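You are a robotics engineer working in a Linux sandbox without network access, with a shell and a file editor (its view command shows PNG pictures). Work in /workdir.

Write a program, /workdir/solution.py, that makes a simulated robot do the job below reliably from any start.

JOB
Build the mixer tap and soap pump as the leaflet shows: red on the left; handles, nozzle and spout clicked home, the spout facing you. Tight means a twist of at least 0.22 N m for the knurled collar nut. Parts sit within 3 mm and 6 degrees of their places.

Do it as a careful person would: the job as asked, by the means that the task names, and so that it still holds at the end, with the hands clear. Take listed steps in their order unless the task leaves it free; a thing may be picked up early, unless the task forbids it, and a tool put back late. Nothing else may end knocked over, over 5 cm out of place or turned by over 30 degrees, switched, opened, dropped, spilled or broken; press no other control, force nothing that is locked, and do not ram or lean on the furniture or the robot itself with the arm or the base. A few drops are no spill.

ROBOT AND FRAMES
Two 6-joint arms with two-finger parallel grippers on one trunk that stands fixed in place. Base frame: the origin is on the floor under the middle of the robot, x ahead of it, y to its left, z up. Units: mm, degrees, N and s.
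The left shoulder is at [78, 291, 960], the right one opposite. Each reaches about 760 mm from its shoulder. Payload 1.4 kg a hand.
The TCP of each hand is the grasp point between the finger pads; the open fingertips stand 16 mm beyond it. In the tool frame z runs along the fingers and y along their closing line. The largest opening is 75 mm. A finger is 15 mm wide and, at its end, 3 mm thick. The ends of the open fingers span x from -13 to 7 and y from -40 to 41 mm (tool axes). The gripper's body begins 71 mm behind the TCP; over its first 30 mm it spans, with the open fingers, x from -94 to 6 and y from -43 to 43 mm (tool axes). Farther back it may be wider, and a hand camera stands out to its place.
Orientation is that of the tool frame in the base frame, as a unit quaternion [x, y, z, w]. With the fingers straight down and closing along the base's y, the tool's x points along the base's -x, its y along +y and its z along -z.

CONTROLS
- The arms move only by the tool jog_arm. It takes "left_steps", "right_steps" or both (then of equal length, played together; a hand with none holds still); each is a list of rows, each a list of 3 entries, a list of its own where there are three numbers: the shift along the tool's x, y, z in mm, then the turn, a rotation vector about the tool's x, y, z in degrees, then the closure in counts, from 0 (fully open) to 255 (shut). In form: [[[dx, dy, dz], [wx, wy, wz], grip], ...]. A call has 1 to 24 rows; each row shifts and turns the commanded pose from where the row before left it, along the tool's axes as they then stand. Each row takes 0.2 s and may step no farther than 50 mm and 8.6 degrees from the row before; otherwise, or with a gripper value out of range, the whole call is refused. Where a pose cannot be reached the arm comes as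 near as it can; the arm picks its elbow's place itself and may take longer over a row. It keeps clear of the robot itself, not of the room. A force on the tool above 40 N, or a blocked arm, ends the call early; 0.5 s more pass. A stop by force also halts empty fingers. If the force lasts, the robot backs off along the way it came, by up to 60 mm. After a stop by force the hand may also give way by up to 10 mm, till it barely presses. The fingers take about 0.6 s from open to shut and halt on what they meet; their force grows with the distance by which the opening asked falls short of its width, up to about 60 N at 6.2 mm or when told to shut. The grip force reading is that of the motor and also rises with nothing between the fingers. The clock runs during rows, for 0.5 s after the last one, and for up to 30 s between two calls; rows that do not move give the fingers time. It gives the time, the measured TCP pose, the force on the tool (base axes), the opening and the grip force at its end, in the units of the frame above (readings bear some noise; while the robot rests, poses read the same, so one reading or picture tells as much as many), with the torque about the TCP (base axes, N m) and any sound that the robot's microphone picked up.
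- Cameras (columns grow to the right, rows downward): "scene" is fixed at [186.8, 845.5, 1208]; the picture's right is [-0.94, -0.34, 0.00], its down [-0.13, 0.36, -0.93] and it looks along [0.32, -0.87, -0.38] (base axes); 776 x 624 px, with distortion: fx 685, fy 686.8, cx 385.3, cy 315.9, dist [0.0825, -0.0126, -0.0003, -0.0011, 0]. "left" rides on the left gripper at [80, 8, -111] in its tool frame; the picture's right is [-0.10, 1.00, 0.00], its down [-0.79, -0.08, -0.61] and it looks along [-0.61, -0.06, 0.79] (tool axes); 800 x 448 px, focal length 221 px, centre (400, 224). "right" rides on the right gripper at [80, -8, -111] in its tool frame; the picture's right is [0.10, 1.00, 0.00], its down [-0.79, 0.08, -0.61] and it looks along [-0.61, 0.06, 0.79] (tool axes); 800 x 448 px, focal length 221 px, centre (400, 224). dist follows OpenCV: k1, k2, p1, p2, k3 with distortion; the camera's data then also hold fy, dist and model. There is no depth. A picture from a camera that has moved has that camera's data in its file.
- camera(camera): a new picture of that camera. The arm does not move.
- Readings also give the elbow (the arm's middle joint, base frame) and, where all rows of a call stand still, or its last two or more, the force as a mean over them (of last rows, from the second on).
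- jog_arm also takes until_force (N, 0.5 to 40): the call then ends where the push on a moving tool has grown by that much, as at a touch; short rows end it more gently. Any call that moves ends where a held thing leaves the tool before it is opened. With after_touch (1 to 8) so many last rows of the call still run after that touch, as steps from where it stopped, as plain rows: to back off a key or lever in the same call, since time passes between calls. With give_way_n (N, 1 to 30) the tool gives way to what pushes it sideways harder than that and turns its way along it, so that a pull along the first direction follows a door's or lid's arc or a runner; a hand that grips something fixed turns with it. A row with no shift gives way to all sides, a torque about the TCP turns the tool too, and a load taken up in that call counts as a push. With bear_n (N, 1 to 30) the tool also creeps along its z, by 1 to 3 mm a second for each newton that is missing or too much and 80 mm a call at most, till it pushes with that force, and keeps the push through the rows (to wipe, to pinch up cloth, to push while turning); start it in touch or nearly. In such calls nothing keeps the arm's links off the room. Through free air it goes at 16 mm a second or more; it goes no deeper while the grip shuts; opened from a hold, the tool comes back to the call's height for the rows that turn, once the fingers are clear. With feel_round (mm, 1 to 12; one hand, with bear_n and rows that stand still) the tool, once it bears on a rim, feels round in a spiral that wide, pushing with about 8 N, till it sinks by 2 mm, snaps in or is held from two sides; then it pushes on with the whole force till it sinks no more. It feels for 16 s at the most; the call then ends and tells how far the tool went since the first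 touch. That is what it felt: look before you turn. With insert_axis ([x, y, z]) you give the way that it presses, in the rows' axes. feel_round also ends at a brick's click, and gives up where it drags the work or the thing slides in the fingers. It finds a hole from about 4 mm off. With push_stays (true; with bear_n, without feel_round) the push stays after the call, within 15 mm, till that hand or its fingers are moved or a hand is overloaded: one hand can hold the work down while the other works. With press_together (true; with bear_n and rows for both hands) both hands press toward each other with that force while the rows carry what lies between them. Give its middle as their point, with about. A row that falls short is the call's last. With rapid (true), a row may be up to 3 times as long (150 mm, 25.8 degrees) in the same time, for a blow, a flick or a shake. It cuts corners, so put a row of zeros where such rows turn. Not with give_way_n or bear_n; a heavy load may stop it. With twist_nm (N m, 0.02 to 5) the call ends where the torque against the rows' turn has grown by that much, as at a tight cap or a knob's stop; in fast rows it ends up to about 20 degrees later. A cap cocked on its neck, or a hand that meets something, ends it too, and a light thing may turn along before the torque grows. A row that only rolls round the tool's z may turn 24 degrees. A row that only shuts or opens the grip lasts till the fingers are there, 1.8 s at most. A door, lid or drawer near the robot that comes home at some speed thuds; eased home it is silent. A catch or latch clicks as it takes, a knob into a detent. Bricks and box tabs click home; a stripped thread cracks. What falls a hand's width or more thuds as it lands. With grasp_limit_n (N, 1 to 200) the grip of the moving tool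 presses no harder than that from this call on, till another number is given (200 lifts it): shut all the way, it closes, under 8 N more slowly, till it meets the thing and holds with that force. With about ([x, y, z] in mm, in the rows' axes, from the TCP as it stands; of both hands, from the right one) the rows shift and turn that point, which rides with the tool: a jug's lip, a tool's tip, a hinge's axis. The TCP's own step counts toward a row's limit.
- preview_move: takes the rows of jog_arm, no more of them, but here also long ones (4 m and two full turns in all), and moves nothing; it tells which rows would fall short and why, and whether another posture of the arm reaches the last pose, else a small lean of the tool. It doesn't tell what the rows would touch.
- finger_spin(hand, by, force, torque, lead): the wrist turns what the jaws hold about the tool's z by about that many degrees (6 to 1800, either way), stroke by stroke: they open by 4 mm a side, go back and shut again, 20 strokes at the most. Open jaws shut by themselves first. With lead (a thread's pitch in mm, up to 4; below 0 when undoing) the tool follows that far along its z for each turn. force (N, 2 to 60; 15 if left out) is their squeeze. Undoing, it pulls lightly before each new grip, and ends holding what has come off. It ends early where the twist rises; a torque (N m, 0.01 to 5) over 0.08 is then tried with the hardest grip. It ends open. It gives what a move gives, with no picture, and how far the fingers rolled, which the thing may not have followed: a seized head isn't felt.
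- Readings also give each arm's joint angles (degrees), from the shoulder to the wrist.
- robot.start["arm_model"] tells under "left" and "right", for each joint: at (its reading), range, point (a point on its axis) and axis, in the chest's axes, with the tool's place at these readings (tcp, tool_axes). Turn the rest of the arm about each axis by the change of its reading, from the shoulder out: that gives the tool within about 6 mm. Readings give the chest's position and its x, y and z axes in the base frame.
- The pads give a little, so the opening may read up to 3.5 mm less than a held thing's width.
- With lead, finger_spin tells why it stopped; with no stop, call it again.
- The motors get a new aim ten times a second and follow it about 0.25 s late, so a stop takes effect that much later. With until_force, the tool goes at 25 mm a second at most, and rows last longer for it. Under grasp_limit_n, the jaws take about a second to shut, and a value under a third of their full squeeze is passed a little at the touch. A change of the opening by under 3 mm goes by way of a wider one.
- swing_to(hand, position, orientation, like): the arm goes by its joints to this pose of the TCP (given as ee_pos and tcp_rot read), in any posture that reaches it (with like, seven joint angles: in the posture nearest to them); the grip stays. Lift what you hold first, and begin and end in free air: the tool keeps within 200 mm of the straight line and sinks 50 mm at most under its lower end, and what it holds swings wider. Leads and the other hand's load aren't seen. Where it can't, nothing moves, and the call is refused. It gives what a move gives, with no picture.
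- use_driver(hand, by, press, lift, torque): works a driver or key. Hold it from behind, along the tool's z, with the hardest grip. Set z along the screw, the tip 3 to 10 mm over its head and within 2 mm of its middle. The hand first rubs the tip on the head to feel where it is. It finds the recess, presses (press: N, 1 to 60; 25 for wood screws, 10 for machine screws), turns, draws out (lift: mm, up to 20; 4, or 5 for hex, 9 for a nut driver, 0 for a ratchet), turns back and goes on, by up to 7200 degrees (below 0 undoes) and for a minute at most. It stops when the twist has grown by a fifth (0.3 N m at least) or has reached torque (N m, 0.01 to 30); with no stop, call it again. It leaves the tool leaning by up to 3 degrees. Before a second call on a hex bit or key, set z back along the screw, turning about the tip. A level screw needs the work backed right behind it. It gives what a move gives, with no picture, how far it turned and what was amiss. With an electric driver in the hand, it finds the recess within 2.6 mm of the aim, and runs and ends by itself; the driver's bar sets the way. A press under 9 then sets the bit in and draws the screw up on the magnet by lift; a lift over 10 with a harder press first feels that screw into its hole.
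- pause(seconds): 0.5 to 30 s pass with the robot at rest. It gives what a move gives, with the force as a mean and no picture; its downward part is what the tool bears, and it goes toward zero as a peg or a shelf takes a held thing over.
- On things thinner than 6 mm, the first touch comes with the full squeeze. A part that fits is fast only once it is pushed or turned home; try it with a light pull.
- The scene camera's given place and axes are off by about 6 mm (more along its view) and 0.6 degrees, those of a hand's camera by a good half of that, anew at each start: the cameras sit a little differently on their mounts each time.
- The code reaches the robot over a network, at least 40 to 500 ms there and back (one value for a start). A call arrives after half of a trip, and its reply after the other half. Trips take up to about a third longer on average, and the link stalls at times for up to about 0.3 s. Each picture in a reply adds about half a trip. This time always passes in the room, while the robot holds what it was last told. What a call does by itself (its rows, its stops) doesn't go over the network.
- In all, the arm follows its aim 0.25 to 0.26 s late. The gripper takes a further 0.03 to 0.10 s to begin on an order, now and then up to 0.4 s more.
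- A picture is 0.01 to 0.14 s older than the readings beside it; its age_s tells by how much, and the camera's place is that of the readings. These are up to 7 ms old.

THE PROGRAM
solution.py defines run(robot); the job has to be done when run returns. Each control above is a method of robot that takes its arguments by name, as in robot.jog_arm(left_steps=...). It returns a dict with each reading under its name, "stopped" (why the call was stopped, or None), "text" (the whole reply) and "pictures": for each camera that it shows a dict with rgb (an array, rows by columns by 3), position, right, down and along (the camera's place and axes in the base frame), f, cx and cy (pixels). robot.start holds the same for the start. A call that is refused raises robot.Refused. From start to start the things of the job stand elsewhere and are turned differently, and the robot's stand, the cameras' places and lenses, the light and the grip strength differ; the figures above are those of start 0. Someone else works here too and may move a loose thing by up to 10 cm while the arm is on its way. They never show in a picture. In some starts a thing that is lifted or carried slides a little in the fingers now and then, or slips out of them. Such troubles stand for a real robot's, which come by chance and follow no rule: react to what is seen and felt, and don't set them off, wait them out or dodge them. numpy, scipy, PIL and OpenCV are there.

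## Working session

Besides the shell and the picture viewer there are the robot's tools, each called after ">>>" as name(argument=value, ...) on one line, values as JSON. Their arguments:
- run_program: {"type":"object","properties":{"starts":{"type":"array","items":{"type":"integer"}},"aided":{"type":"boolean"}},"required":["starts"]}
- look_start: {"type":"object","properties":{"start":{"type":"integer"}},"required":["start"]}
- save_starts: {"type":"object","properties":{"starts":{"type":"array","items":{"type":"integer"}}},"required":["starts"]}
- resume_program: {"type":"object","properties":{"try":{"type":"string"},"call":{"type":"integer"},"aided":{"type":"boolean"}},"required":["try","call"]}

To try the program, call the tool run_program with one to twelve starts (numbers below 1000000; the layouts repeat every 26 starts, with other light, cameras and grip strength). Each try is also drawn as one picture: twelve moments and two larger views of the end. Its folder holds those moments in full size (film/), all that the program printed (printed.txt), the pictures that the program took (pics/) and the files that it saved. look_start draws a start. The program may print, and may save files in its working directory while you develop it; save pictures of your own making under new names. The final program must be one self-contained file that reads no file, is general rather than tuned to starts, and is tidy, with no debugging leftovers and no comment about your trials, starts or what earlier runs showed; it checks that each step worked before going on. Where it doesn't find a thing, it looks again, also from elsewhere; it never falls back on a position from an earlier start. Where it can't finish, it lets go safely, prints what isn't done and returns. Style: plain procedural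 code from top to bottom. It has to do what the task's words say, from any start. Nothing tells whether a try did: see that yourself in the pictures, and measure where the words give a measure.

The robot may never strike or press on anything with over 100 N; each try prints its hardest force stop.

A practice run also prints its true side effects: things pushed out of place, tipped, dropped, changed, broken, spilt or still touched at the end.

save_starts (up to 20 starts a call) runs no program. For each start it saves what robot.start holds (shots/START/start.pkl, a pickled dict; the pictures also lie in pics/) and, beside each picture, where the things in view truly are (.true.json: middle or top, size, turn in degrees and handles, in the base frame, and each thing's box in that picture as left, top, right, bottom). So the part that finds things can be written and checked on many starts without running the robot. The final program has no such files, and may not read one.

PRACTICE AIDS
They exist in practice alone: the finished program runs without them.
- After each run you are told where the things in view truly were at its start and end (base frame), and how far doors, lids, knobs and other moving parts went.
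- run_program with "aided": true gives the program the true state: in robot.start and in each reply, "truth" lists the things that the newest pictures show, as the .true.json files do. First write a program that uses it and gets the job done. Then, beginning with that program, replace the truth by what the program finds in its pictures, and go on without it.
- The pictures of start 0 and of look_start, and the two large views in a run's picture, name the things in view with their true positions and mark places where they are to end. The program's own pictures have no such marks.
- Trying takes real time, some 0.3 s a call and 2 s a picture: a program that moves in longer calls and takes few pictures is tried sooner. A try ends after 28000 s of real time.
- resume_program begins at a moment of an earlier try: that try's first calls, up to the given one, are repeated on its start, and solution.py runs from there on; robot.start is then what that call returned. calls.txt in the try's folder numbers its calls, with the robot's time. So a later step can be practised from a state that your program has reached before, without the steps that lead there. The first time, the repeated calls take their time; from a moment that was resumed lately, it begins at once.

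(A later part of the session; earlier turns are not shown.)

```bash
cd /workdir/dev; cat src/a_geometry.py src/b_shapes.py src/b_tparts.py
```

```text
"""Builds the mixer tap and the soap pump.

All places are in the tap's frame: the origin is on the deck under the spout socket, x points away
from the robot, y to the left and z up. Units are mm, degrees and N. Poses are 4 x 4 matrices.
"""
import re

import cv2
import numpy as np
from scipy import ndimage
from scipy.optimize import least_squares
from scipy.spatial.transform import Rotation
import pickle, time, os  #D
np.set_printoptions(precision=2, suppress=True, linewidth=220)  #D


class Unfinished(Exception):
    """A step could not be done."""


# ---------------------------------------------------------------- poses

X, Y, Z = np.eye(3)
DOWN = np.diag([-1.0, 1.0, -1.0])


def unit(v):
    return v / np.maximum(np.linalg.norm(v, axis=-1, keepdims=True), 1e-9)


def turn(vector):
    return Rotation.from_rotvec(vector, degrees=True).as_matrix()


def turn_of(T):
    return Rotation.from_matrix(T[:3, :3]).as_rotvec(degrees=True)


def spin(axis, angles):
    return turn(np.multiply.outer(angles, axis))


def pose(place=(0, 0, 0), axes=np.eye(3)):
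    T = np.zeros(np.broadcast_shapes(np.shape(place)[:-1], np.shape(axes)[:-2]) + (4, 4))
    T[..., :3, :3], T[..., :3, 3], T[..., 3, 3] = axes, place, 1
    return T


def inv(T):
    return pose(-T[:3, 3] @ T[:3, :3], T[:3, :3].T)


def apply(T, points):
    return np.asarray(points, float) @ T[:3, :3].T + T[:3, 3]


def apply_each(poses, points):
    return points @ poses[..., :3, :3].swapaxes(-1, -2) + poses[..., None, :3, 3]


def nudge(six):
    """The pose of three turns and three shifts."""
    return pose(six[..., 3:6], turn(six[..., :3]))


def gap(A, B):
    """The three turns and three shifts that lead from A to B, in A's axes."""
    D = inv(A) @ B
    return np.r_[turn_of(D), D[:3, 3]]


def shifted(T, by):
    return pose(by) @ T


def swung(T, point, angle):
    """T turned about the upright line through a point."""
    return pose(point, turn(Z * angle)) @ pose(-np.asarray(point, float)) @ T


def aim(heading, tilt):
    """Tool axes with a level closing line and the fingers tilted from straight down toward a heading."""
    return spin(Z, heading) @ spin(-Y, tilt) @ DOWN


def heading_of(v):
    return np.degrees(np.arctan2(v[..., 1], v[..., 0]))


def wrap(angle, period=360):
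    return (angle + period / 2) % period - period / 2


def grid(*axes):
    return np.stack(np.meshgrid(*axes, indexing='ij'), -1).reshape(-1, len(axes)).astype(float)


# ---------------------------------------------------------------- the arms' geometry

SIDE = {'left': 1, 'right': -1}
OTHER = {'left': 'right', 'right': 'left'}
UPPER_ARM, FOREARM, WRIST, TOOL = 264.0, np.array([245.0, 0, 60]), 74.0, np.array([44.0, 0, 166.3])
STATE = {}


def forward(joints):
    """The tool's pose, seen from the arm's foot, for yaw, three pitches, side bend and roll."""
    A = turn(Z * joints[0])
    place = A @ [20, 0, 0]
    for pitch, link in ((joints[1], Z * UPPER_ARM), (joints[2] - 90, FOREARM), (joints[3] - 90, -Z * WRIST)):
        A = A @ turn(Y * pitch)
        place = place + A @ link
    A = A @ turn(X * joints[4]) @ turn(Z * joints[5])
    return pose(place - A @ TOOL, A @ DOWN)


def inverse(T):
    """The joint angles for tool poses seen from the arm's foot; the elbow is straight where it is too far."""
    wrist = T[..., :3, 3] + T[..., :3, :3] @ (TOOL * [-1, 0, -1])
    yaw = heading_of(wrist)
    A = spin(-Z, yaw) @ T[..., :3, :3] @ DOWN
    pitch, roll = np.arctan2(A[..., 0, 2], A[..., 2, 2]), np.arctan2(A[..., 1, 0], A[..., 1, 1])
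    bend = -np.arcsin(np.clip(A[..., 1, 2], -1, 1))
    x = np.hypot(wrist[..., 0], wrist[..., 1]) + WRIST * np.sin(pitch) - 20
    z = wrist[..., 2] + WRIST * np.cos(pitch)
    a, b = UPPER_ARM, np.linalg.norm(FOREARM)
    elbow = np.arccos(np.clip((x * x + z * z - a * a - b * b) / (2 * a * b), -1, 1))
    shoulder = np.arctan2(x, z) - np.arctan2(b * np.sin(elbow), a + b * np.cos(elbow))
    elbow = elbow + np.arctan2(FOREARM[2], FOREARM[0])
    return np.degrees(np.stack([np.radians(yaw), shoulder, elbow, pitch - shoulder - elbow + np.pi, bend, roll], -1))


def true_pose(hand, joints, errors=None):
    """Where the tool really is in the tap's frame at these joint readings."""
    arm = STATE[hand]
    errors = arm['errors'] if errors is None else errors
    return arm['foot'] @ nudge(errors[6:12]) @ forward(joints + errors[:6]) @ nudge(errors[12:])


def joints_for(hand, T):
    arm = STATE[hand]
    errors = arm['errors']
    return inverse(inv(arm['foot'] @ nudge(errors[6:12])) @ T @ inv(nudge(errors[12:]))) - errors[:6]


def reachable(hand, T, elbow=30):
    q = joints_for(hand, T)
    bent = q[..., 2] - max(0, -STATE[hand]['errors'][2]) > elbow
    return bent & (q[..., 2] < 155) & np.all(np.abs(q[..., 3:]) < [85, 80, 113], -1)


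def outward(hand, place):
    """The heading from the arm's foot to a place."""
    return heading_of(np.asarray(place)[..., :2] - STATE[hand]['foot'][:2, 3])


# ---------------------------------------------------------------- shapes
# A shape holds cones (end, radius, end, radius), rims (middle, axis, radius), straight edges (end, end)
# and boxes (the pose of the middle, with the half sizes in its last row).

def shape(cones=(), rims=(), edges=(), boxes=()):
    kinds = zip(('cones', 'rims', 'edges', 'boxes'), (cones, rims, edges, boxes), ((8,), (7,), (6,), (4, 4)))
    return {name: np.array(rows, float).reshape(-1, *size) for name, rows, size in kinds}


def joined(*shapes):
    return {name: np.concatenate([s[name] for s in (shape(),) + shapes]) for name in shape()}


def placed(s, T):
    cones, rims, edges, boxes = s['cones'], s['rims'], s['edges'], s['boxes'].copy()
    boxes[:, :3] = T[:3, :3] @ boxes[:, :3] + np.outer(T[:3, 3], [0, 0, 0, 1])
    return shape(np.c_[apply(T, cones[:, :3]), cones[:, 3], apply(T, cones[:, 4:7]), cones[:, 7]],
                 np.c_[apply(T, rims[:, :3]), rims[:, 3:6] @ T[:3, :3].T, rims[:, 6]],
                 np.c_[apply(T, edges[:, :3]), apply(T, edges[:, 3:])], boxes)


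def turned(profile, rims=()):
    """A round shape about z from the (radius, z) corners of its outline and those of its visible rims."""
    cones = [[0, 0, z0, r0, 0, 0, z1, r1] for (r0, z0), (r1, z1) in zip(profile, profile[1:]) if z1 > z0]
    return shape(cones, [[0, 0, z, 0, 0, 1, r] for r, z in rims])


def box(low, high):
    T = pose(np.add(low, high) / 2)
    T[3, :3] = np.subtract(high, low) / 2
    return shape(boxes=[T])


def block(low, high):
    """A box whose edges show."""
    corners = grid(*zip(low, high))
    edges = [np.r_[a, b] for i, a in enumerate(corners) for b in corners[:i] if np.sum(a != b) == 1]
    return joined(box(low, high), shape(edges=edges))


def rod(points, radii):
    return shape([np.r_[a, ra, b, rb] for a, ra, b, rb in zip(points, radii, points[1:], radii[1:])])


def pieces(s):
    """Each cone and box of a shape as a shape of its own, with points that span it."""
    angles = np.arange(16)[:, None] * np.pi / 8
    for cone in s['cones']:
        u = unit(np.cross(cone[4:7] - cone[:3], [0.6, 0.7, 0.3]))
        circle = np.cos(angles) * u + np.sin(angles) * unit(np.cross(cone[4:7] - cone[:3], u))
        yield shape(cones=[cone]), np.vstack([cone[:3] + cone[3] * circle, cone[4:7] + cone[7] * circle])
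    for T in s['boxes']:
        yield shape(boxes=[T]), apply(T, grid(*[[-1, 1]] * 3) * T[3, :3])


def clouds_of(s):
    return [cloud for _, cloud in pieces(s)]


def outline(s, eye, spacing):
    """Points on the edges and silhouettes of a shape as seen from eye, and the directions they run in."""
    a, ra, b, rb = s['cones'][:, :3], s['cones'][:, 3:4], s['cones'][:, 4:7], s['cones'][:, 7:]
    axis = unit(b - a)
    along = np.sum((eye - a) * axis, 1, keepdims=True)
    toward = eye - a - along * axis
    slope = (rb - ra) / np.linalg.norm(b - a, axis=1, keepdims=True)
    cosine = (ra + slope * along) / np.maximum(np.linalg.norm(toward, axis=1, keepdims=True), 1e-6)
    seen = np.abs(cosine[:, 0]) < 1
    sideways = np.cross(axis, unit(toward)) * np.sqrt(np.maximum(1 - cosine ** 2, 0))
    edges = [s['edges']]
    for out in (unit(toward) * cosine + sideways, unit(toward) * cosine - sideways):
        edges.append(np.c_[a + ra * out, b + rb * out][seen])
    edges = np.vstack(edges)
    run = edges[:, 3:] - edges[:, :3]
    i, part = spread_over(np.linalg.norm(run, axis=1) / spacing)
    points, directions = edges[i, :3] + part * run[i], unit(run[i])
    i, part = spread_over(2 * np.pi * s['rims'][:, 6] / spacing)
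    rims = s['rims'][i]
    u = unit(np.cross(rims[:, 3:6], [0.6, 0.7, 0.3]))
    v = np.cross(rims[:, 3:6], u)
    cos, sin = np.cos(2 * np.pi * part), np.sin(2 * np.pi * part)
    return (np.vstack([points, rims[:, :3] + rims[:, 6:] * (cos * u + sin * v)]),
            np.vstack([directions, cos * v - sin * u]))


def spread_over(amounts):
    """For so many samples per item: each sample's item and its fraction of the way along it."""
    counts = np.maximum(np.round(amounts), 1).astype(int)
    item = np.repeat(np.arange(len(counts)), counts)
    rank = np.arange(len(item)) - (np.cumsum(counts) - counts)[item]
    return item, ((rank + 0.5) / counts[item])[:, None]


def hidden(points, eye, s, skin=0.35):
    """Which points the shape hides from eye."""
    rays = eye - points
    covered = np.zeros(len(points), bool)
    for T in s['boxes']:
        start, way = apply(inv(T), points), rays @ T[:3, :3] + 1e-9
        u, v = (skin - T[3, :3] - start) / way, (T[3, :3] - skin - start) / way
        covered |= np.minimum(np.maximum(u, v).min(1), 1) > np.maximum(np.minimum(u, v).max(1), 0)
    for cone in s['cones']:
        length = np.linalg.norm(cone[4:7] - cone[:3])
        axis, slope = (cone[4:7] - cone[:3]) / length, (cone[7] - cone[3]) / length
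        start = points - cone[:3]
        height, climb = start @ axis, rays @ axis + 1e-9
        trim = min(skin, length / 3)
        u, v = (trim - height) / climb, (length - trim - height) / climb
        first, last = np.maximum(np.minimum(u, v), 0), np.minimum(np.maximum(u, v), 1)
        radius, growth = cone[3] - skin + slope * height, slope * climb
        qa = np.sum(rays * rays, 1) - climb ** 2 - growth ** 2
        qb = np.sum(start * rays, 1) - height * climb - radius * growth
        qc = np.sum(start * start, 1) - height ** 2 - radius ** 2
        t = np.array([first, last, np.clip(-qb / np.maximum(qa, 1e-9), first, last)])
        covered |= (last > first) & ((qa * t * t + 2 * qb * t + qc).min(0) < 0)
    return covered


def distances(points, s, reach=100.0):
    """How far each point is from the shape, up to reach; below 0 inside it."""
    layout, points = points.shape[:-1], points.reshape(-1, 3)
    nearest, squares = np.full(len(points), reach), np.einsum('ij,ij->i', points, points)

    def around(middle, size):
        return np.flatnonzero(squares - 2 * points @ middle < (size + reach) ** 2 - middle @ middle)

    for T in s['boxes']:
        near = around(T[:3, 3], np.linalg.norm(T[3, :3]))
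        out = np.abs(apply(inv(T), points[near])) - T[3, :3]
        found = np.linalg.norm(np.maximum(out, 0), axis=1) + np.minimum(out.max(1), 0)
        nearest[near] = np.minimum(nearest[near], found)
    for cone in s['cones']:
        length = np.linalg.norm(cone[4:7] - cone[:3])
        near = around((cone[:3] + cone[4:7]) / 2, np.hypot(length / 2, max(cone[3], cone[7])))
        if len(near):
            start = points[near] - cone[:3]
            height = start @ (cone[4:7] - cone[:3]) / length
            radius = cone[3] + (cone[7] - cone[3]) * np.clip(height / length, 0, 1)
            side = np.sqrt(np.maximum(np.sum(start * start, 1) - height ** 2, 0)) - radius
            end = np.maximum(-height, height - length)
            found = np.hypot(np.maximum(side, 0), np.maximum(end, 0)) + np.minimum(np.maximum(side, end), 0)
            nearest[near] = np.minimum(nearest[near], found)
    return nearest.reshape(layout)


TABLE = -65.0
VALVE = turned([(28.1, 0), (28.1, 1.5), (24.5, 1.5), (24.5, 50), (16.2, 50), (16.2, 61.4)],
               [(28.1, 1), (24.5, 50), (16.2, 61.4), (12.2, 61.4)])
TAP = joined(block((-60, -215, -25), (60, 125, 0)), placed(VALVE, pose((0, 75, 0))), placed(VALVE, pose((0, -75, 0))),
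             turned([(21, 10), (21, 62.2)], [(21, 62.2), (13.55, 62.2)]),
             shape(rims=[[0, -170, 0, 0, 0, 1, 12.1]]), box((-11, -75, 14), (11, 75, 36)))

# The left hand's visible finger edges in the tool's frame, when shut: finger, least opening, two ends.
FINGER_EDGES = np.array([
    [-1, 0, 6.3, -2.2, 15.2, 7.1, -6.6, -12.7], [-1, 0, 7.1, -6.6, -12.7, 6.4, -24.6, -53.4],
    [-1, 0, 6.4, -24.6, -53.4, 4.5, -25.8, -60.1], [-1, 0, 4.5, -25.8, -60.1, 5.0, -4.9, -60.5],
    [-1, 10, 5.6, 0.7, 15.7, 5.5, -3.7, -53.6], [-1, 15, -6.8, 0.3, 15.5, -44.0, -1.9, -23.9],
    [-1, 60, 4.5, -25.8, -60.1, -45.6, -23.6, -61.2], [-1, 60, 5.0, -4.9, -60.5, -16.0, -5.4, -60.1],
    [-1, 0, 6.3, -2.2, 15.2, 5.6, 0.7, 15.7], [1, 0, 6.3, 2.3, 15.2, 5.6, -0.7, 15.7],
    [1, 0, 6.3, 2.3, 15.2, 7.2, 6.7, -12.6], [1, 0, 7.2, 6.7, -12.6, 5.0, 22.1, -44.7],
    [1, 50, 4.6, 23.9, -49.5, 3.3, 24.8, -67.8], [1, 60, 3.3, 24.8, -67.8, -38.3, 25.2, -67.4],
    [1, 15, -6.8, -0.3, 15.5, -45.5, 1.6, -27.8], [1, 50, 5.9, -31.0, -62.3, 6.1, -13.7, -62.5],
    [1, 50, 2.8, -35.4, -66.7, 4.9, -35.0, -72.0]])
BODY = np.vstack([grid([-94, 7], [-46, 46], [-61, -101]), grid([-12], [-34, 34], [-130])])
# Cuts through a finger from its tip to its root: z, far x, thickness.
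FINGER_CUTS = np.array([[16, -7, 2.5], [9, -13, 3.5], [2, -20, 4.6], [-5, -26, 5.7], [-13, -34, 7], [-24, -44, 12],
                        [-35, -55, 17.5], [-47, -67, 23], [-60, -80, 26], [-72, -92, 26]])


def finger_shape(hand, width):
    rows = FINGER_EDGES[FINGER_EDGES[:, 1] <= width]
    ends = rows[:, 2:] + rows[:, :1] * width / 2 * np.r_[Y, Y]
    return shape(edges=ends * np.tile([1, SIDE[hand], 1], 2))


def finger_points(side, width, cuts=FINGER_CUTS, rough=True):
    return np.array([[x, side * (width / 2 + y), z] for z, far, thick in cuts
                     for x in np.linspace(7, far, 4 if rough or z < -30 else (21 - int(far)) // 7) for y in (0, thick)])


def finger_clouds(side, width):
    return [finger_points(side, width, cuts) for cuts in (FINGER_CUTS[:5], FINGER_CUTS[4:])]


def hand_balls(hand, width, rough=False):
    """The fingers, gripper body, wrist and camera as balls in the tool's frame: middles and radii."""
    fingers = np.vstack([finger_points(side, width, rough=rough) for side in (1, -1)])
    if rough:
        fingers = fingers.reshape(2, -1, 4, 2, 3)[:, [0, 2, 4, 5, 6, 7], ::3, 1].reshape(-1, 3)
    body = grid(np.linspace(-89, 1, 5 if rough else 8), np.linspace(-38, 38, 4 if rough else 7), [-77, -95])
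    body = body[(np.abs(body[:, 0] + 44) > 44) | (np.abs(body[:, 1]) > 37)]
    wrist = np.array([[-44, 0, -125], [-44, 0, -165], [-60, 0, -215]])
    camera = np.array([[88, 9 * SIDE[hand], -121], [55, 6 * SIDE[hand], -124], [20, 3 * SIDE[hand], -126]])
    radii = np.r_[np.zeros(len(fingers)), np.full(len(body), 7), 36, 45, 55, 23, 10, 10]
    return np.vstack([fingers, body, wrist, camera]), radii


# ---------------------------------------------------------------- the parts

CARTRIDGE = turned([(11.9, 0), (11.9, 23), (7.2, 23), (7.2, 38), (4.2, 38), (4.2, 51)],
                   [(11.9, 0), (11.9, 4), (11.9, 23), (7.2, 23), (7.2, 30), (7.2, 35.5), (7.2, 37.7), (4.0, 51)])
NUT = turned([(21.2, 0), (21.2, 13.3), (20.3, 14.2)],
             [(16.3, 0), (21.2, 0.3), (21.2, 13.3), (20.3, 14.2), (7.8, 14.2)])
SHROUD = turned([(24.4, 0), (24.4, 18.1), (17.3, 23.5), (8, 25.2)],
                [(22, 0), (24.4, 0), (24.4, 18.1), (17.3, 23.5), (8, 25.2)])
RING = turned([(21.1, 0), (21.1, 11.2), (19.7, 13.1)],
              [(17.6, 0), (21.1, 0), (21.1, 11.2), (19.7, 13.1), (10.6, 13.1)])
BUSH = turned([(12.2, 0), (12.2, 26), (17, 26), (17, 35)], [(10, 0), (12.2, 0.7), (17, 26), (17, 35), (11.1, 35)])
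SPOKE = rod([[x, 0, 16.8] for x in (11.8, 24.1, 27, 30.8, 32.7)], [4.7, 3.8, 6.1, 6.1, 3.3])
HANDLE = joined(turned([(11.8, 0), (11.8, 24.5), (10.4, 27.1)],
                       [(4.8, 0), (11.8, 0), (11.8, 24.5), (10.4, 27.1), (7.7, 27.5)]),
                *[placed(SPOKE, pose(axes=turn(Z * angle))) for angle in (0, 90, 180, 270)])
NOZZLE = joined(turned([(12.5, 0), (12.5, 21.7), (10.7, 24.1)], [(4.8, 0), (12.5, 0), (12.5, 21.7), (10.7, 24.1)]),
                rod([[12.5, 0, 18.4], [47, 0, 18.4], [53, 0, 12.6]], [3, 3, 3]))
FLANGE = turned([(11.5, 0), (11.5, 22.8), (19.9, 22.8), (19.9, 29.4), (14.5, 29.4), (14.5, 44)],
                [(11.5, 0.5), (19.9, 22.8), (19.9, 29.4), (14.5, 31.6), (14.5, 44), (9.8, 44)])
PUMP = turned([(3.6, 0), (3.6, 12), (8, 17), (8, 52.6), (12.6, 52.6), (12.6, 63.4), (6.4, 63.4), (6.4, 67.9),
               (4.2, 67.9), (4.2, 79)], [(12.6, 52.6), (12.6, 63.4), (6.4, 64.5), (6.4, 67.9), (4.2, 79)])
ARCH = [[55.4 * (1 - np.cos(a)), 0, 151 + 55.4 * np.sin(a)] for a in np.radians(np.arange(0, 181, 15))]
SPOUT = joined(turned([(9.5, 0), (9.5, 45), (12.3, 45), (12.3, 47.5)], [(9.5, 0), (12.3, 45), (12.3, 47.5)]),
               rod([[0, 0, 47.5], *ARCH, [110.8, 0, 140]], [8.9] * 15),
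               placed(turned([(9.8, 126), (9.8, 140)], [(9.8, 126), (9.8, 140)]), pose(X * 110.8)))
RACK = joined(block((-98, -28, 8), (-42, 28, 30.8)), block((-28, -28, 8), (28, 28, 61)),
              block((46, -28, 8), (102, 28, 50.6)), box((-102, -32, 0), (106, 32, 8)), box((-15, -56, 0), (15, 56, 4)))

ANY = np.arange(0, 360, 10)


def hold(height, width, sides=ANY, ahead=0, play=18, merit=0, skew=0, depth=0):
    """Where the pads can grip a part: how high, how far ahead of its axis, from which sides and with what play.

    Skew turns the hand off the line to the axis, and depth is how much farther than usual the fingers reach.
    """
    return dict(height=height, width=width, sides=sides, ahead=ahead, play=play, merit=merit, skew=skew, depth=depth)


def kind_of(s, middle, holds, rests, count=1, period=10, brass=False, lift=35, steepest=50, berth=None):
    """What is known of a kind of part.

    The first hold is the one that leaves the part free to go into its seat, at a tilt of up to steepest.
    A rest is a way in which it can lie on the table (a turn from upright) and how far it may lean and still
    fall that way. It looks the same after a turn by period. Its berth is its place in the rack.
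    """
    return dict(shape=s, clouds=clouds_of(s), middle=Z * middle, holds=holds, count=count, period=period, brass=brass,
                rests=[(turn(vector), slack) for vector, slack in rests], lift=lift, steepest=steepest, berth=berth)


KNOB_HOLDS = [hold(16.8, 12.2, ANY[::9], ahead, 10, -6 - abs(skew) / 3, skew)
              for ahead, skew in [(28.5, 0)] + [(-28.5, skew) for skew in (0, 15, -15, 30, -30, 45, -45)]]
FLAT_RESTS = [(Y * 0, 40), (Y * 90, 10), (Y * 180, 0)]
KINDS = {
    'cartridge': kind_of(CARTRIDGE, 14, [hold(35.5, 14.4), hold(12, 23.8, merit=-4)],
                         [(Y * 0, 20), (Y * 90, 20)], count=2, brass=True),
    'nut': kind_of(NUT, 7, [hold(9.5, 42.4), hold(4.7, 42.4)], FLAT_RESTS, count=2, brass=True),
    'shroud': kind_of(SHROUD, 16, [hold(11.5, 48.8)], FLAT_RESTS, count=2),
    'ring': kind_of(RING, 7, [hold(9.5, 42.2), hold(3.6, 42.2)], FLAT_RESTS),
    'bush': kind_of(BUSH, 22, [hold(33, 34), hold(10, 24.4, merit=-2)], [(Y * 0, 20), (Y * 80, 30), (Y * 180, 0)]),
    'handle': kind_of(HANDLE, 17, [hold(16.5, 65.4, ANY[::9]), *KNOB_HOLDS],
                      [(Y * 0, 85), (Y * 180, 0), ((X + Y) * 29, 0), ((X + Y) * 97, 0)], count=2, period=90),
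    'nozzle': kind_of(NOZZLE, 13, [hold(12.5, 25), hold(5, 25, merit=-3)],
                      [(Y * 0, 30), ((90, 9, -9), 20), ((-90, 9, 9), 20), (Y * 180, 0)], period=360),
    'flange': kind_of(FLANGE, 26, [hold(39.5, 29), hold(10, 23, merit=-2)],
                      [(Y * 0, 10), (Y * 68.5, 20), (Y * 115, 10), (Y * 180, 0)], steepest=60, berth=(-70, 0, 8)),
    'pump': kind_of(PUMP, 45, [hold(60.5, 25.2)], [(Y * 82, 20)], lift=70, steepest=65, berth=(0, 0, 8)),
    'spout': kind_of(SPOUT, 97, [hold(97, 17.8, play=26, depth=5)], [(X * 90, 10), (X * -90, 10)],
                     period=360, lift=62, steepest=70, berth=(74, 0, 6)),
    'rack': kind_of(RACK, 20, [], [(Y * 0, 0)], period=360),
}


def new_part(kind, T):
    return dict(KINDS[kind], kind=kind, pose=T, tint=0.0, in_hole=False)


def body_of(part, T=None):
    return placed(part['shape'], part['pose'] if T is None else T)


def clouds_at(part, T):
    return [apply(T, cloud) for cloud in part['clouds']]


def middle_of(part):
    return apply(part['pose'], part['middle'])


def resting(part, axes, spot):
    """The pose with these axes at which the part's middle is over a spot and its lowest point is level with it."""
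    lowest = np.min(np.vstack(part['clouds']) @ axes[2])
    return pose(np.r_[spot[:2] - axes[:2] @ part['middle'], spot[2] - lowest], axes)


def yaws_of(part, axes, step):
    """The turns about the upright that make the part look different when it lies with these axes."""
    period = part['period'] if abs(axes[2, 2]) > 0.999 else 360
    return np.arange(0, period, step) if period > 10 else np.zeros(1)
```

```bash
cd /workdir/dev; cat src/c_vision.py src/d_motion.py src/e_calibrate.py src/dbg.py
```

```text
# ---------------------------------------------------------------- pictures

FOCAL, MIDDLE, SIZE = 221.1, np.array([399.5, 223.5]), np.array([800, 448])
# From red, green and blue to brightness and two colour differences.
TONES = np.array([[1 / 3, 1 / 3, 1 / 3], [2, -2, 0], [0, -1.5, 1.5]], np.float32)
cv2.setNumThreads(1)


def camera_pose(picture):
    u, _, v = np.linalg.svd(np.array([picture['right'], picture['down'], picture['along']], float).T)
    return pose(picture['position'], u @ v)


def project(camera, points):
    q = (points - camera[:3, 3]) @ camera[:3, :3]
    return q[..., :2] / np.maximum(q[..., 2:], 1) * FOCAL + MIDDLE


def pixel(image, uv):
    u, v = [np.clip(uv[..., i] + 0.5, 0, SIZE[i] - 1).astype(int) for i in (0, 1)]
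    return image[v, u]


def stencil(camera, clouds, margin=0):
    """A mask of the clouds' convex outlines, widened by a margin of pixels."""
    mask = np.zeros(SIZE[::-1], np.uint8)
    for cloud in clouds:
        if np.max((cloud - camera[:3, 3]) @ camera[:3, 2]) > 20:
            cv2.fillConvexPoly(mask, cv2.convexHull(np.round(project(camera, cloud)).astype(np.int32)), 1)
    return cv2.dilate(mask, np.ones((2 * margin + 1,) * 2)) > 0


def silhouette(camera, *clouds):
    """A mask of the clouds and of the picture's border."""
    return stencil(camera, clouds, 2) | np.pad(np.zeros(SIZE[::-1] - 8, bool), 4, constant_values=True)


def make_view(hand, picture, width):
    """A hand camera's picture with the camera's pose and a mask of the hand."""
    arm = STATE[hand]
    joints = inverse(inv(arm['stand']) @ camera_pose(picture) @ inv(arm['given_mount']))
    return dict(hand=hand, joints=joints, camera=true_pose(hand, joints) @ arm['mount'], other_arm=[],
                rgb=cv2.GaussianBlur(np.ascontiguousarray(picture['rgb'], np.uint8), (0, 0), 0.6),
                mask=silhouette(arm['mount'], BODY, *finger_clouds(1, width), *finger_clouds(-1, width)))


def masked(view, mask):
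    return dict({key: view[key] for key in view if isinstance(key, str)}, mask=mask)


def edge_maps(view, blur):
    """For each pixel, the cosine and sine of twice its edge's normal, times the edge's clearness (up to 127)."""
    if ('maps', blur) not in view:
        smooth = cv2.GaussianBlur(cv2.transform(view['rgb'].astype(np.float32), TONES), (0, 0), 0.8)
        gx, gy = cv2.Sobel(smooth, -1, 1, 0, scale=1 / 8), cv2.Sobel(smooth, -1, 0, 1, scale=1 / 8)
        xx, yy, xy = [cv2.transform(a * b, np.ones((1, 3))) for a, b in ((gx, gx), (gy, gy), (gx, gy))]
        maps = [cv2.GaussianBlur(127 * m / (xx + yy + 9) * ~view['mask'], (0, 0), blur) for m in (xx - yy, 2 * xy)]
        view['maps', blur] = np.round(np.dstack(maps)).astype(np.int8).reshape(-1, 2)
    return view['maps', blur]


def edge_samples(view, s, cover, spacing):
    """The points of a shape's outline that a view shows, with their pixels and the edges' normals there."""
    eye = view['camera'][:3, 3]
    points, directions = outline(s, eye, spacing)
    uv = project(view['camera'], points)
    run = project(view['camera'], points + 0.5 * directions) - uv
    keep = ~pixel(view['mask'], uv) & ((points - eye) @ view['camera'][:3, 2] > 20)
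    keep[keep] = ~hidden(points[keep], eye, joined(s, cover))
    return points[keep], uv[keep], unit(run[keep, ::-1] * [-1, 1])


def sweep(view, s, motions, blur, spacing=3.0, cover=shape()):
    """How well the shape's outline matches the picture after each of many rigid motions."""
    points, _, normals = edge_samples(view, s, cover, spacing)
    if len(points) < 5:
        return np.zeros(len(motions))
    across, down = normals.T
    ways = np.c_[across ** 2 - down ** 2, 2 * across * down].ravel().astype(np.float32) / (127 * len(points))
    lens = np.array([[FOCAL, 0, MIDDLE[0] + 0.5], [0, FOCAL, MIDDLE[1] + 0.5], [0, 0, 1]]) @ inv(view['camera'])[:3]
    points, maps, scores = np.c_[points, np.ones(len(points))].T.astype(np.float32), edge_maps(view, blur), []
    for chunk in np.array_split((lens @ motions).astype(np.float32), len(motions) * points.size // 80000 + 1):
        u, v, depth = chunk.swapaxes(0, 1) @ points
        u, v = [np.clip(w / np.maximum(depth, 1), 0, int(size) - 1).astype(np.int32) for w, size in zip((u, v), SIZE)]
        scores.append(maps.take(v * SIZE[0] + u, 0).reshape(len(chunk), len(ways)) @ ways)
    return np.concatenate(scores)


def match(view, s, cover=shape()):
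    """How well the shape's outline lies on the picture's edges: about 0 by chance, 1 at best."""
    return sweep(view, s, np.eye(4)[None], 0.5, 2.0, cover)[0]


def motions_in(frame, sixes):
    """Rigid motions from rows of three turns and three shifts in a frame."""
    motions = np.tile(np.eye(4), (len(sixes), 1, 1))
    motions[:, :3, :3], motions[:, :3, 3] = turn(sixes[:, :3]), sixes[:, 3:]
    return frame @ motions @ inv(frame)


def edges_near(view, uv, normals, window):
    """Offsets and weights of the picture's edges along each normal."""
    steps = np.arange(-window - 1, window + 1.01, 0.5)
    beside = np.array([-1.2, 0, 1.2])[:, None] * normals[:, None, None, ::-1] * [-1, 1]
    at = (uv[:, None, None] + steps[:, None, None] * normals[:, None, None] + beside).astype(np.float32)
    at = at.reshape(len(uv), -1, 2)
    colours = cv2.remap(view['rgb'], at[..., 0], at[..., 1], cv2.INTER_LINEAR, borderMode=cv2.BORDER_REPLICATE)
    tones = colours.reshape(len(uv), len(steps), 3, 3).mean(2) @ TONES.T
    change = np.linalg.norm(tones[:, 2:] - tones[:, :-2], axis=2)
    a, b, c = change[:, :-2], change[:, 1:-1], change[:, 2:]
    peak = (b > a) & (b >= c) & (b > 2.5)
    return steps[2:-2] + 0.25 * (a - c) / np.minimum(a - 2 * b + c, -1e-6) * peak, peak * b / (b + 8)


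def refine(views, model, T, frame, spread, windows=(4, 2.5, 2), cover=shape(), spacing=2.0, expected=None):
    """Fits a model's pose to the edges in the views.

    The pose may leave the expected one by about spread (three turns and three shifts in frame).
    Gives the pose, the share of the outline that was found, and the fit's information matrix.
    """
    expected = T if expected is None else expected
    prior = np.diag(0.6 / np.square(np.array(spread, float)))
    for window in windows:
        found, s = [], placed(model, T)
        for view in views:
            points, uv, normals = edge_samples(view, s, cover, spacing)
            if len(points):
                q = apply(inv(view['camera']), points)
                slope = FOCAL * np.c_[normals / q[:, 2:], -np.sum(normals * q[:, :2], 1) / q[:, 2] ** 2]
                slope = slope @ view['camera'][:3, :3].T @ frame[:3, :3]
                found.append((np.c_[np.radians(np.cross(apply(inv(frame), points), slope)), slope],
                              *edges_near(view, uv, normals, window)))
        if sum(len(f[0]) for f in found) < 12:
            return T, 0.0, prior
        jacobian, offsets, weights = [np.vstack(rows) for rows in zip(*found)]
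        so_far, step = gap(np.eye(4), inv(frame) @ T @ inv(expected) @ frame), np.zeros(6)
        for sigma in np.geomspace(window / 2, max(0.6, window / 5), 8):
            misses = offsets - (jacobian @ step)[:, None]
            shares = weights * np.exp(-0.5 * (misses / sigma) ** 2)
            shares /= shares.sum(1, keepdims=True) + 0.15
            information = (jacobian * shares.sum(1, keepdims=True)).T @ jacobian + prior
            step += np.linalg.solve(information, jacobian.T @ np.sum(shares * misses, 1) - prior @ (so_far + step))
        T = frame @ nudge(step) @ inv(frame) @ T
    return T, shares.sum(1).mean(), information


# ---------------------------------------------------------------- moving and looking

def read_pose(reply, hand):
    return pose(reply[hand + '_ee_pos'], Rotation.from_quat(reply[hand + '_tcp_rot']).as_matrix())


def as_true(hand, T):
    return true_pose(hand, inverse(inv(STATE[hand]['stand']) @ T))


def tool(hand):
    """Where the tool is now."""
    return as_true(hand, read_pose(STATE['reply'], hand))


def opening(hand):
    return STATE['reply'][hand + '_gripper_width']


def closure(width):
    return int(round(np.clip(255 * (1 - width / 75), 0, 255)))


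def between(A, B, mm, degrees):
    """Poses on the straight way from A to B, at most so far apart."""
    rest = gap(A, B)
    count = int(np.ceil(max(np.linalg.norm(rest[3:]) / mm, np.linalg.norm(rest[:3]) / degrees, 1e-6)))
    return [A @ nudge(rest * (i + 1) / count) for i in range(count)]


def jog(hand, poses, grip=None, still=0, **options):
    """Plays one row for each pose, then some rows that stand still. Gives the last reply."""
    arm = STATE[hand]
    arm['grip'] = arm['grip'] if grip is None else grip
    rows = []
    for T in poses:
        T = arm['stand'] @ forward(joints_for(hand, T))
        for T in between(arm['command'], T, 48, 8.4):
            step = gap(arm['command'], T)
            rows.append([step[3:].tolist(), step[:3].tolist(), arm['grip']])
            arm['command'] = T
    rows += [[[0, 0, 0], [0, 0, 0], arm['grip']]] * still
    for first in range(0, len(rows), 24):
        STATE['reply'] = STATE['robot'].jog_arm(**{hand + '_steps': rows[first:first + 24]}, **options)
        note(hand, options)  #D
        STATE['sounds'] += re.findall('snap|pop|crack', STATE['reply']['text'])
        if STATE['reply']['stopped'] or 'out of reach' in STATE['reply']['text']:
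            arm['command'] = read_pose(STATE['reply'], hand)
            break
    return STATE['reply']


def move(hand, *targets, mm=35, degrees=7, **options):
    """Goes in straight lines through the targets, slowing down before the last."""
    poses = [as_true(hand, STATE[hand]['command'])]
    for target in targets:
        poses += between(poses[-1], target, mm, degrees)
    if len(poses) > 2:
        poses.insert(-1, poses[-2] @ nudge(0.7 * gap(poses[-2], poses[-1])))
    return jog(hand, poses[1:], **options)


def commanded(hand):
    return as_true(hand, STATE[hand]['command'])


def settle(hand, T, rise=10):
    """Comes down to a pose with every joint arriving from the same side, so that friction and play repeat."""
    start = true_pose(hand, joints_for(hand, shifted(T, Z * rise)) + [0.6, 0, 0, 0, -1, 1])
    way = between(commanded(hand), start, 15, 5)
    return jog(hand, way + [start, shifted(T, Z * 0.6 * rise), shifted(T, Z * 0.2 * rise), T], still=2)


def look(hand):
    picture = STATE['robot'].camera(camera=hand)['pictures'][hand]
    view = dict(make_view(hand, picture, opening(hand)), other_arm=clouds_of(arm_shape(OTHER[hand])))
    keep(view, picture)  #D
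    return view


# ---------------------------------------------------------------- calibration

# How far the six joint readings, the arm's foot and the tool's frame may be off.
ERROR_SPREAD = np.array([1, 2, 2, 4, 3, 3, 3, 3, 6, 60, 60, 60, 0.4, 0.4, 0.4, 1, 1, 1.0])
PLAY = np.array([0.12, 0.12, 0.12, 0.6, 0.6, 0.6])


def set_up(robot):
    STATE.clear()
    STATE.update(robot=robot, reply=robot.start, built=[], loose=[], sounds=[], hint=np.zeros(3), grips={},
                 unknown=shape(), chance=np.random.default_rng(0))
    for hand, side in SIDE.items():
        stand = pose(np.array(robot.start['chest position']) + [60, 300 * side, 0])
        axes = dict(right=[-0.0973 * side, 0.9952, 0], down=[-0.7871, -0.0771 * side, -0.612],
                    along=[-0.6091, -0.0594 * side, 0.7909], position=[80.28, 7.8 * side, -110.55])
        STATE[hand] = dict(stand=stand, foot=stand, errors=np.zeros(18), sightings=[], grip=0, load=None,
                           given_mount=camera_pose(axes), mount=camera_pose(axes), command=read_pose(robot.start, hand))


def find_mount(hand, views):
    """Finds where the hand's camera really sits from the fingers' outline in its pictures."""
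    arm = STATE[hand]
    given, bare = arm['given_mount'], silhouette(np.eye(4))
    views = [dict(rgb=view['rgb'], camera=given, mask=bare) for view in views]
    fingers, span = finger_shape(hand, 75), np.arange(-15, 15.1, 1.2)
    motions = motions_in(np.eye(4), grid([0], [0], [0], span, span[4:-4], span))
    start = motions[np.argmax(sum(sweep(view, fingers, motions, 1.5) for view in views))]
    T, score, _ = refine(views, fingers, start, given, [0.5] * 3 + [6] * 3, (4, 3, 2, 2), expected=np.eye(4))
    say('mount', hand, gap(given, inv(T) @ given), round(score, 2))  #D
    if score < 0.55:
        raise Unfinished(f'the {hand} camera does not show its fingers')
    arm['mount'] = inv(T) @ given


def assembly():
    return joined(TAP, *map(body_of, STATE['built']))


def sight_tap(view, cover=shape(), rough=False):
    """Corrects a view's camera pose by the tap's outline and keeps it as a sighting. Tells if that worked."""
    tap, T, windows, spread = assembly(), np.eye(4), (5, 3, 2, 2), [1.5] * 3 + [5] * 3
    if rough:
        span = np.arange(-7, 7.1)
        motions = motions_in(view['camera'], grid(span, span, span, [0], [0], [0]))
        T, windows, spread = motions[np.argmax(sweep(view, tap, motions, 2, 8))], (10, 7, 5, 3, 2, 2), [6] * 3 + [20] * 3
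    T, _, information = refine([view], tap, T, view['camera'], spread, windows, cover, 3.0)
    score = match(dict(view, camera=inv(T) @ view['camera']), tap, cover)
    say('   tap', view['hand'], gap(view['camera'], inv(T) @ view['camera']), round(score, 2))  #D
    if score < 0.35:
        return False
    view['camera'] = inv(T) @ view['camera']
    doubt = 4 * np.linalg.inv(information) + np.diag(PLAY ** 2)
    STATE[view['hand']]['sightings'].append((view['joints'], view['camera'], np.linalg.inv(np.linalg.cholesky(doubt))))
    return True


def fit_errors(hand):
    """Fits the errors of the arm's readings to all its sightings of the tap."""
    arm = STATE[hand]

    def misses(errors):
        return np.concatenate([weight @ gap(camera, true_pose(hand, joints, errors) @ arm['mount'])
                               for joints, camera, weight in arm['sightings']] + [errors / ERROR_SPREAD])

    arm['errors'] = least_squares(misses, arm['errors'], loss='soft_l1', f_scale=2, x_scale=ERROR_SPREAD,
                                  max_nfev=12).x


def search_tap(view):
    """The tap's pose in a view whose camera pose is in the robot's base frame, or None."""
    found = []
    edge_maps(view, 3)
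    for x, y, z in grid([480, 600], [-140, 0, 140], [775, 800, 825]):
        middle, span = pose((x, y, z)), np.arange(-72, 73, 6)
        motions = motions_in(middle, grid([0], [0], np.arange(-16, 17, 4), span, span, [0]))
        seen = dict(view, camera=inv(middle) @ view['camera'])
        scores = sweep(seen, TAP, inv(middle) @ motions @ middle, 3, 12)
        found.append((scores.max(), motions[scores.argmax()] @ middle))
    best, best_score = None, 0.4
    edge_maps(view, 0.5)
    for _, T in sorted(found, key=lambda f: -f[0])[:6]:
        seen = dict(view, camera=inv(T) @ view['camera'])
        fix = refine([seen], TAP, np.eye(4), np.eye(4), [5] * 3 + [25] * 3, (12, 9, 7, 5, 4, 3, 2, 2), spacing=3.0)[0]
        seen['camera'] = inv(T @ fix) @ view['camera']
        score = match(seen, TAP) * np.all(np.abs(project(seen['camera'], grid([0], [-200, 110], [0])) - MIDDLE) < MIDDLE)
        say(round(score, 2), end=' ')  #D
        if score > best_score:
            best, best_score = T @ fix, score
    say('search', view['hand'], None if best is None else gap(np.eye(4), best), round(best_score, 2))  #D
    return best


def home(hand):
    return STATE[hand]['foot'] @ pose((190, 70 * SIDE[hand], 50), aim(20 * SIDE[hand], 15))


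def calibrate(hand):
    """Finds the tap, then looks at it from several postures to learn the errors of the arm's readings. Gives the views."""
    arm, side = STATE[hand], SIDE[hand]
    for x, y, z, heading in ((400, 100, 1030, -15), (400, 0, 1030, 0), (380, 220, 1040, -35), (430, -80, 1030, -15)):
        move(hand, pose((x, y * side, z), aim(heading * side, 25)), grip=0, still=2)
        view = look(hand)
        tap = search_tap(view)
        if tap is not None:
            break
    else:
        raise Unfinished('the tap was not found')
    seen_from = inv(tap) @ view['camera']
    arm['foot'] = inv(pose(tap[:3, 3], turn(Z * heading_of(tap[:3, 0])))) @ arm['stand']
    view['camera'], views = seen_from, [view]
    sight_tap(view)
    fit_errors(hand)
    for x, y, z, heading, tilt, lean in CALIBRATION_POSES:
        T = pose((x, y * side, z), aim(heading * side, tilt) @ turn(X * lean * side))
        if reachable(hand, T):
            move(hand, T, still=2)
            views.append(look(hand))
            if sight_tap(views[-1], rough=len(arm['sightings']) < 4):
                fit_errors(hand)
    if len(arm['sightings']) < 5:
        raise Unfinished(f'the {hand} camera lost sight of the tap')
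    find_mount(hand, views[::2])
    fit_errors(hand)
    say('errors', hand, arm['errors'])  #D
    move(hand, shifted(commanded(hand), Z * 70 - X * 110))
    move(hand, home(hand))
    return [dict(masked(view, silhouette(arm['mount'], BODY, *finger_clouds(1, 75), *finger_clouds(-1, 75))),
                 camera=true_pose(hand, view['joints']) @ arm['mount']) for view in views]


CALIBRATION_POSES = ((-70, 70, 170, -15, 35, 0), (-40, 0, 150, 15, 40, 0), (-40, 140, 160, -70, 30, 0),
                     (-130, 60, 140, -10, 10, 0), (-150, 200, 130, -45, 25, 15), (-10, 260, 200, -65, 45, -15),
                     (-150, -60, 170, 25, 30, -10), (-30, 75, 130, -25, 35, 0))


def note(hand, options):  #D
    r = STATE['reply']; STATE['calls'] = STATE.get('calls', 0) + 1  #D
    STATE.setdefault('log', []).append(dict({k: v for k, v in r.items() if k != 'pictures'}, hand=hand, options=options, true=tool(hand), command=STATE[hand]['command'], call=STATE['calls']))  #D
    T = tool(hand); extra = [l for l in r['text'].split('\n') if not l.startswith(('time_s', 'left_', 'right_', 'chest', 'truth', 'left joints', 'right joints'))]  #D
    say(' ', STATE['calls'], hand[0], r['time_s'], T[:3, 3].round(1), 'h%.0f t%.1f' % (heading_of(T[:3, 1]) - 90, np.degrees(np.arccos(-T[2, 2]))), 'lag', gap(STATE[hand]['command'], read_pose(r, hand))[3:].round(1), 'F', r.get(hand + '_mean force', r[hand + '_force']), 'M', r[hand + '_moment'], 'w', r[hand + '_gripper_width'], r[hand + '_finger_force'], options or '', r['stopped'] or '', ' | '.join(extra)[:300])  #D
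def keep(view, picture):  #D
    STATE['calls'] = STATE.get('calls', 0) + 1; view['call'] = STATE['calls']  #D
    STATE.setdefault('views', []).append(dict(call=STATE['calls'], tag=STATE.get('tag'), hand=view['hand'], joints=view['joints'], width=opening(view['hand']), camera=view['camera'], picture=dict(picture, rgb=None)))  #D
def dump(name='state.pkl'):  #D
    pickle.dump({k: v for k, v in STATE.items() if k not in ('robot', 'grips') and (name == 'state.pkl' or k not in ('views', 'log'))} | {'reply': {k: v for k, v in STATE['reply'].items() if k != 'pictures'}, 'start_truth': STATE['robot'].start.get('truth')}, open(name, 'wb'))  #D
def say(*a, **k):  #D
    if 'robot' in STATE and hasattr(STATE['robot'], 'jog_arm'):  #D
        with open('log.txt', 'a') as f: print(*a, **k, file=f)  #D
    else: print(*a, **k)  #D
def resume(robot, path):  #D
    STATE.clear(); STATE.update(pickle.load(open(path, 'rb'))); STATE.update(robot=robot, views=[], log=[], grips={})  #D
def mark(name):  #D
def tell(name='handle'):  #D
    for t in STATE['reply'].get('truth', []):  #D
        if name in t['name'] and 'centre' in t: say('      TRUTH', t['name'], np.array(t['centre']) - [540, 15, 795], 'tilt', t.get('tilt'), 'yaw', t.get('yaw'))  #D
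```

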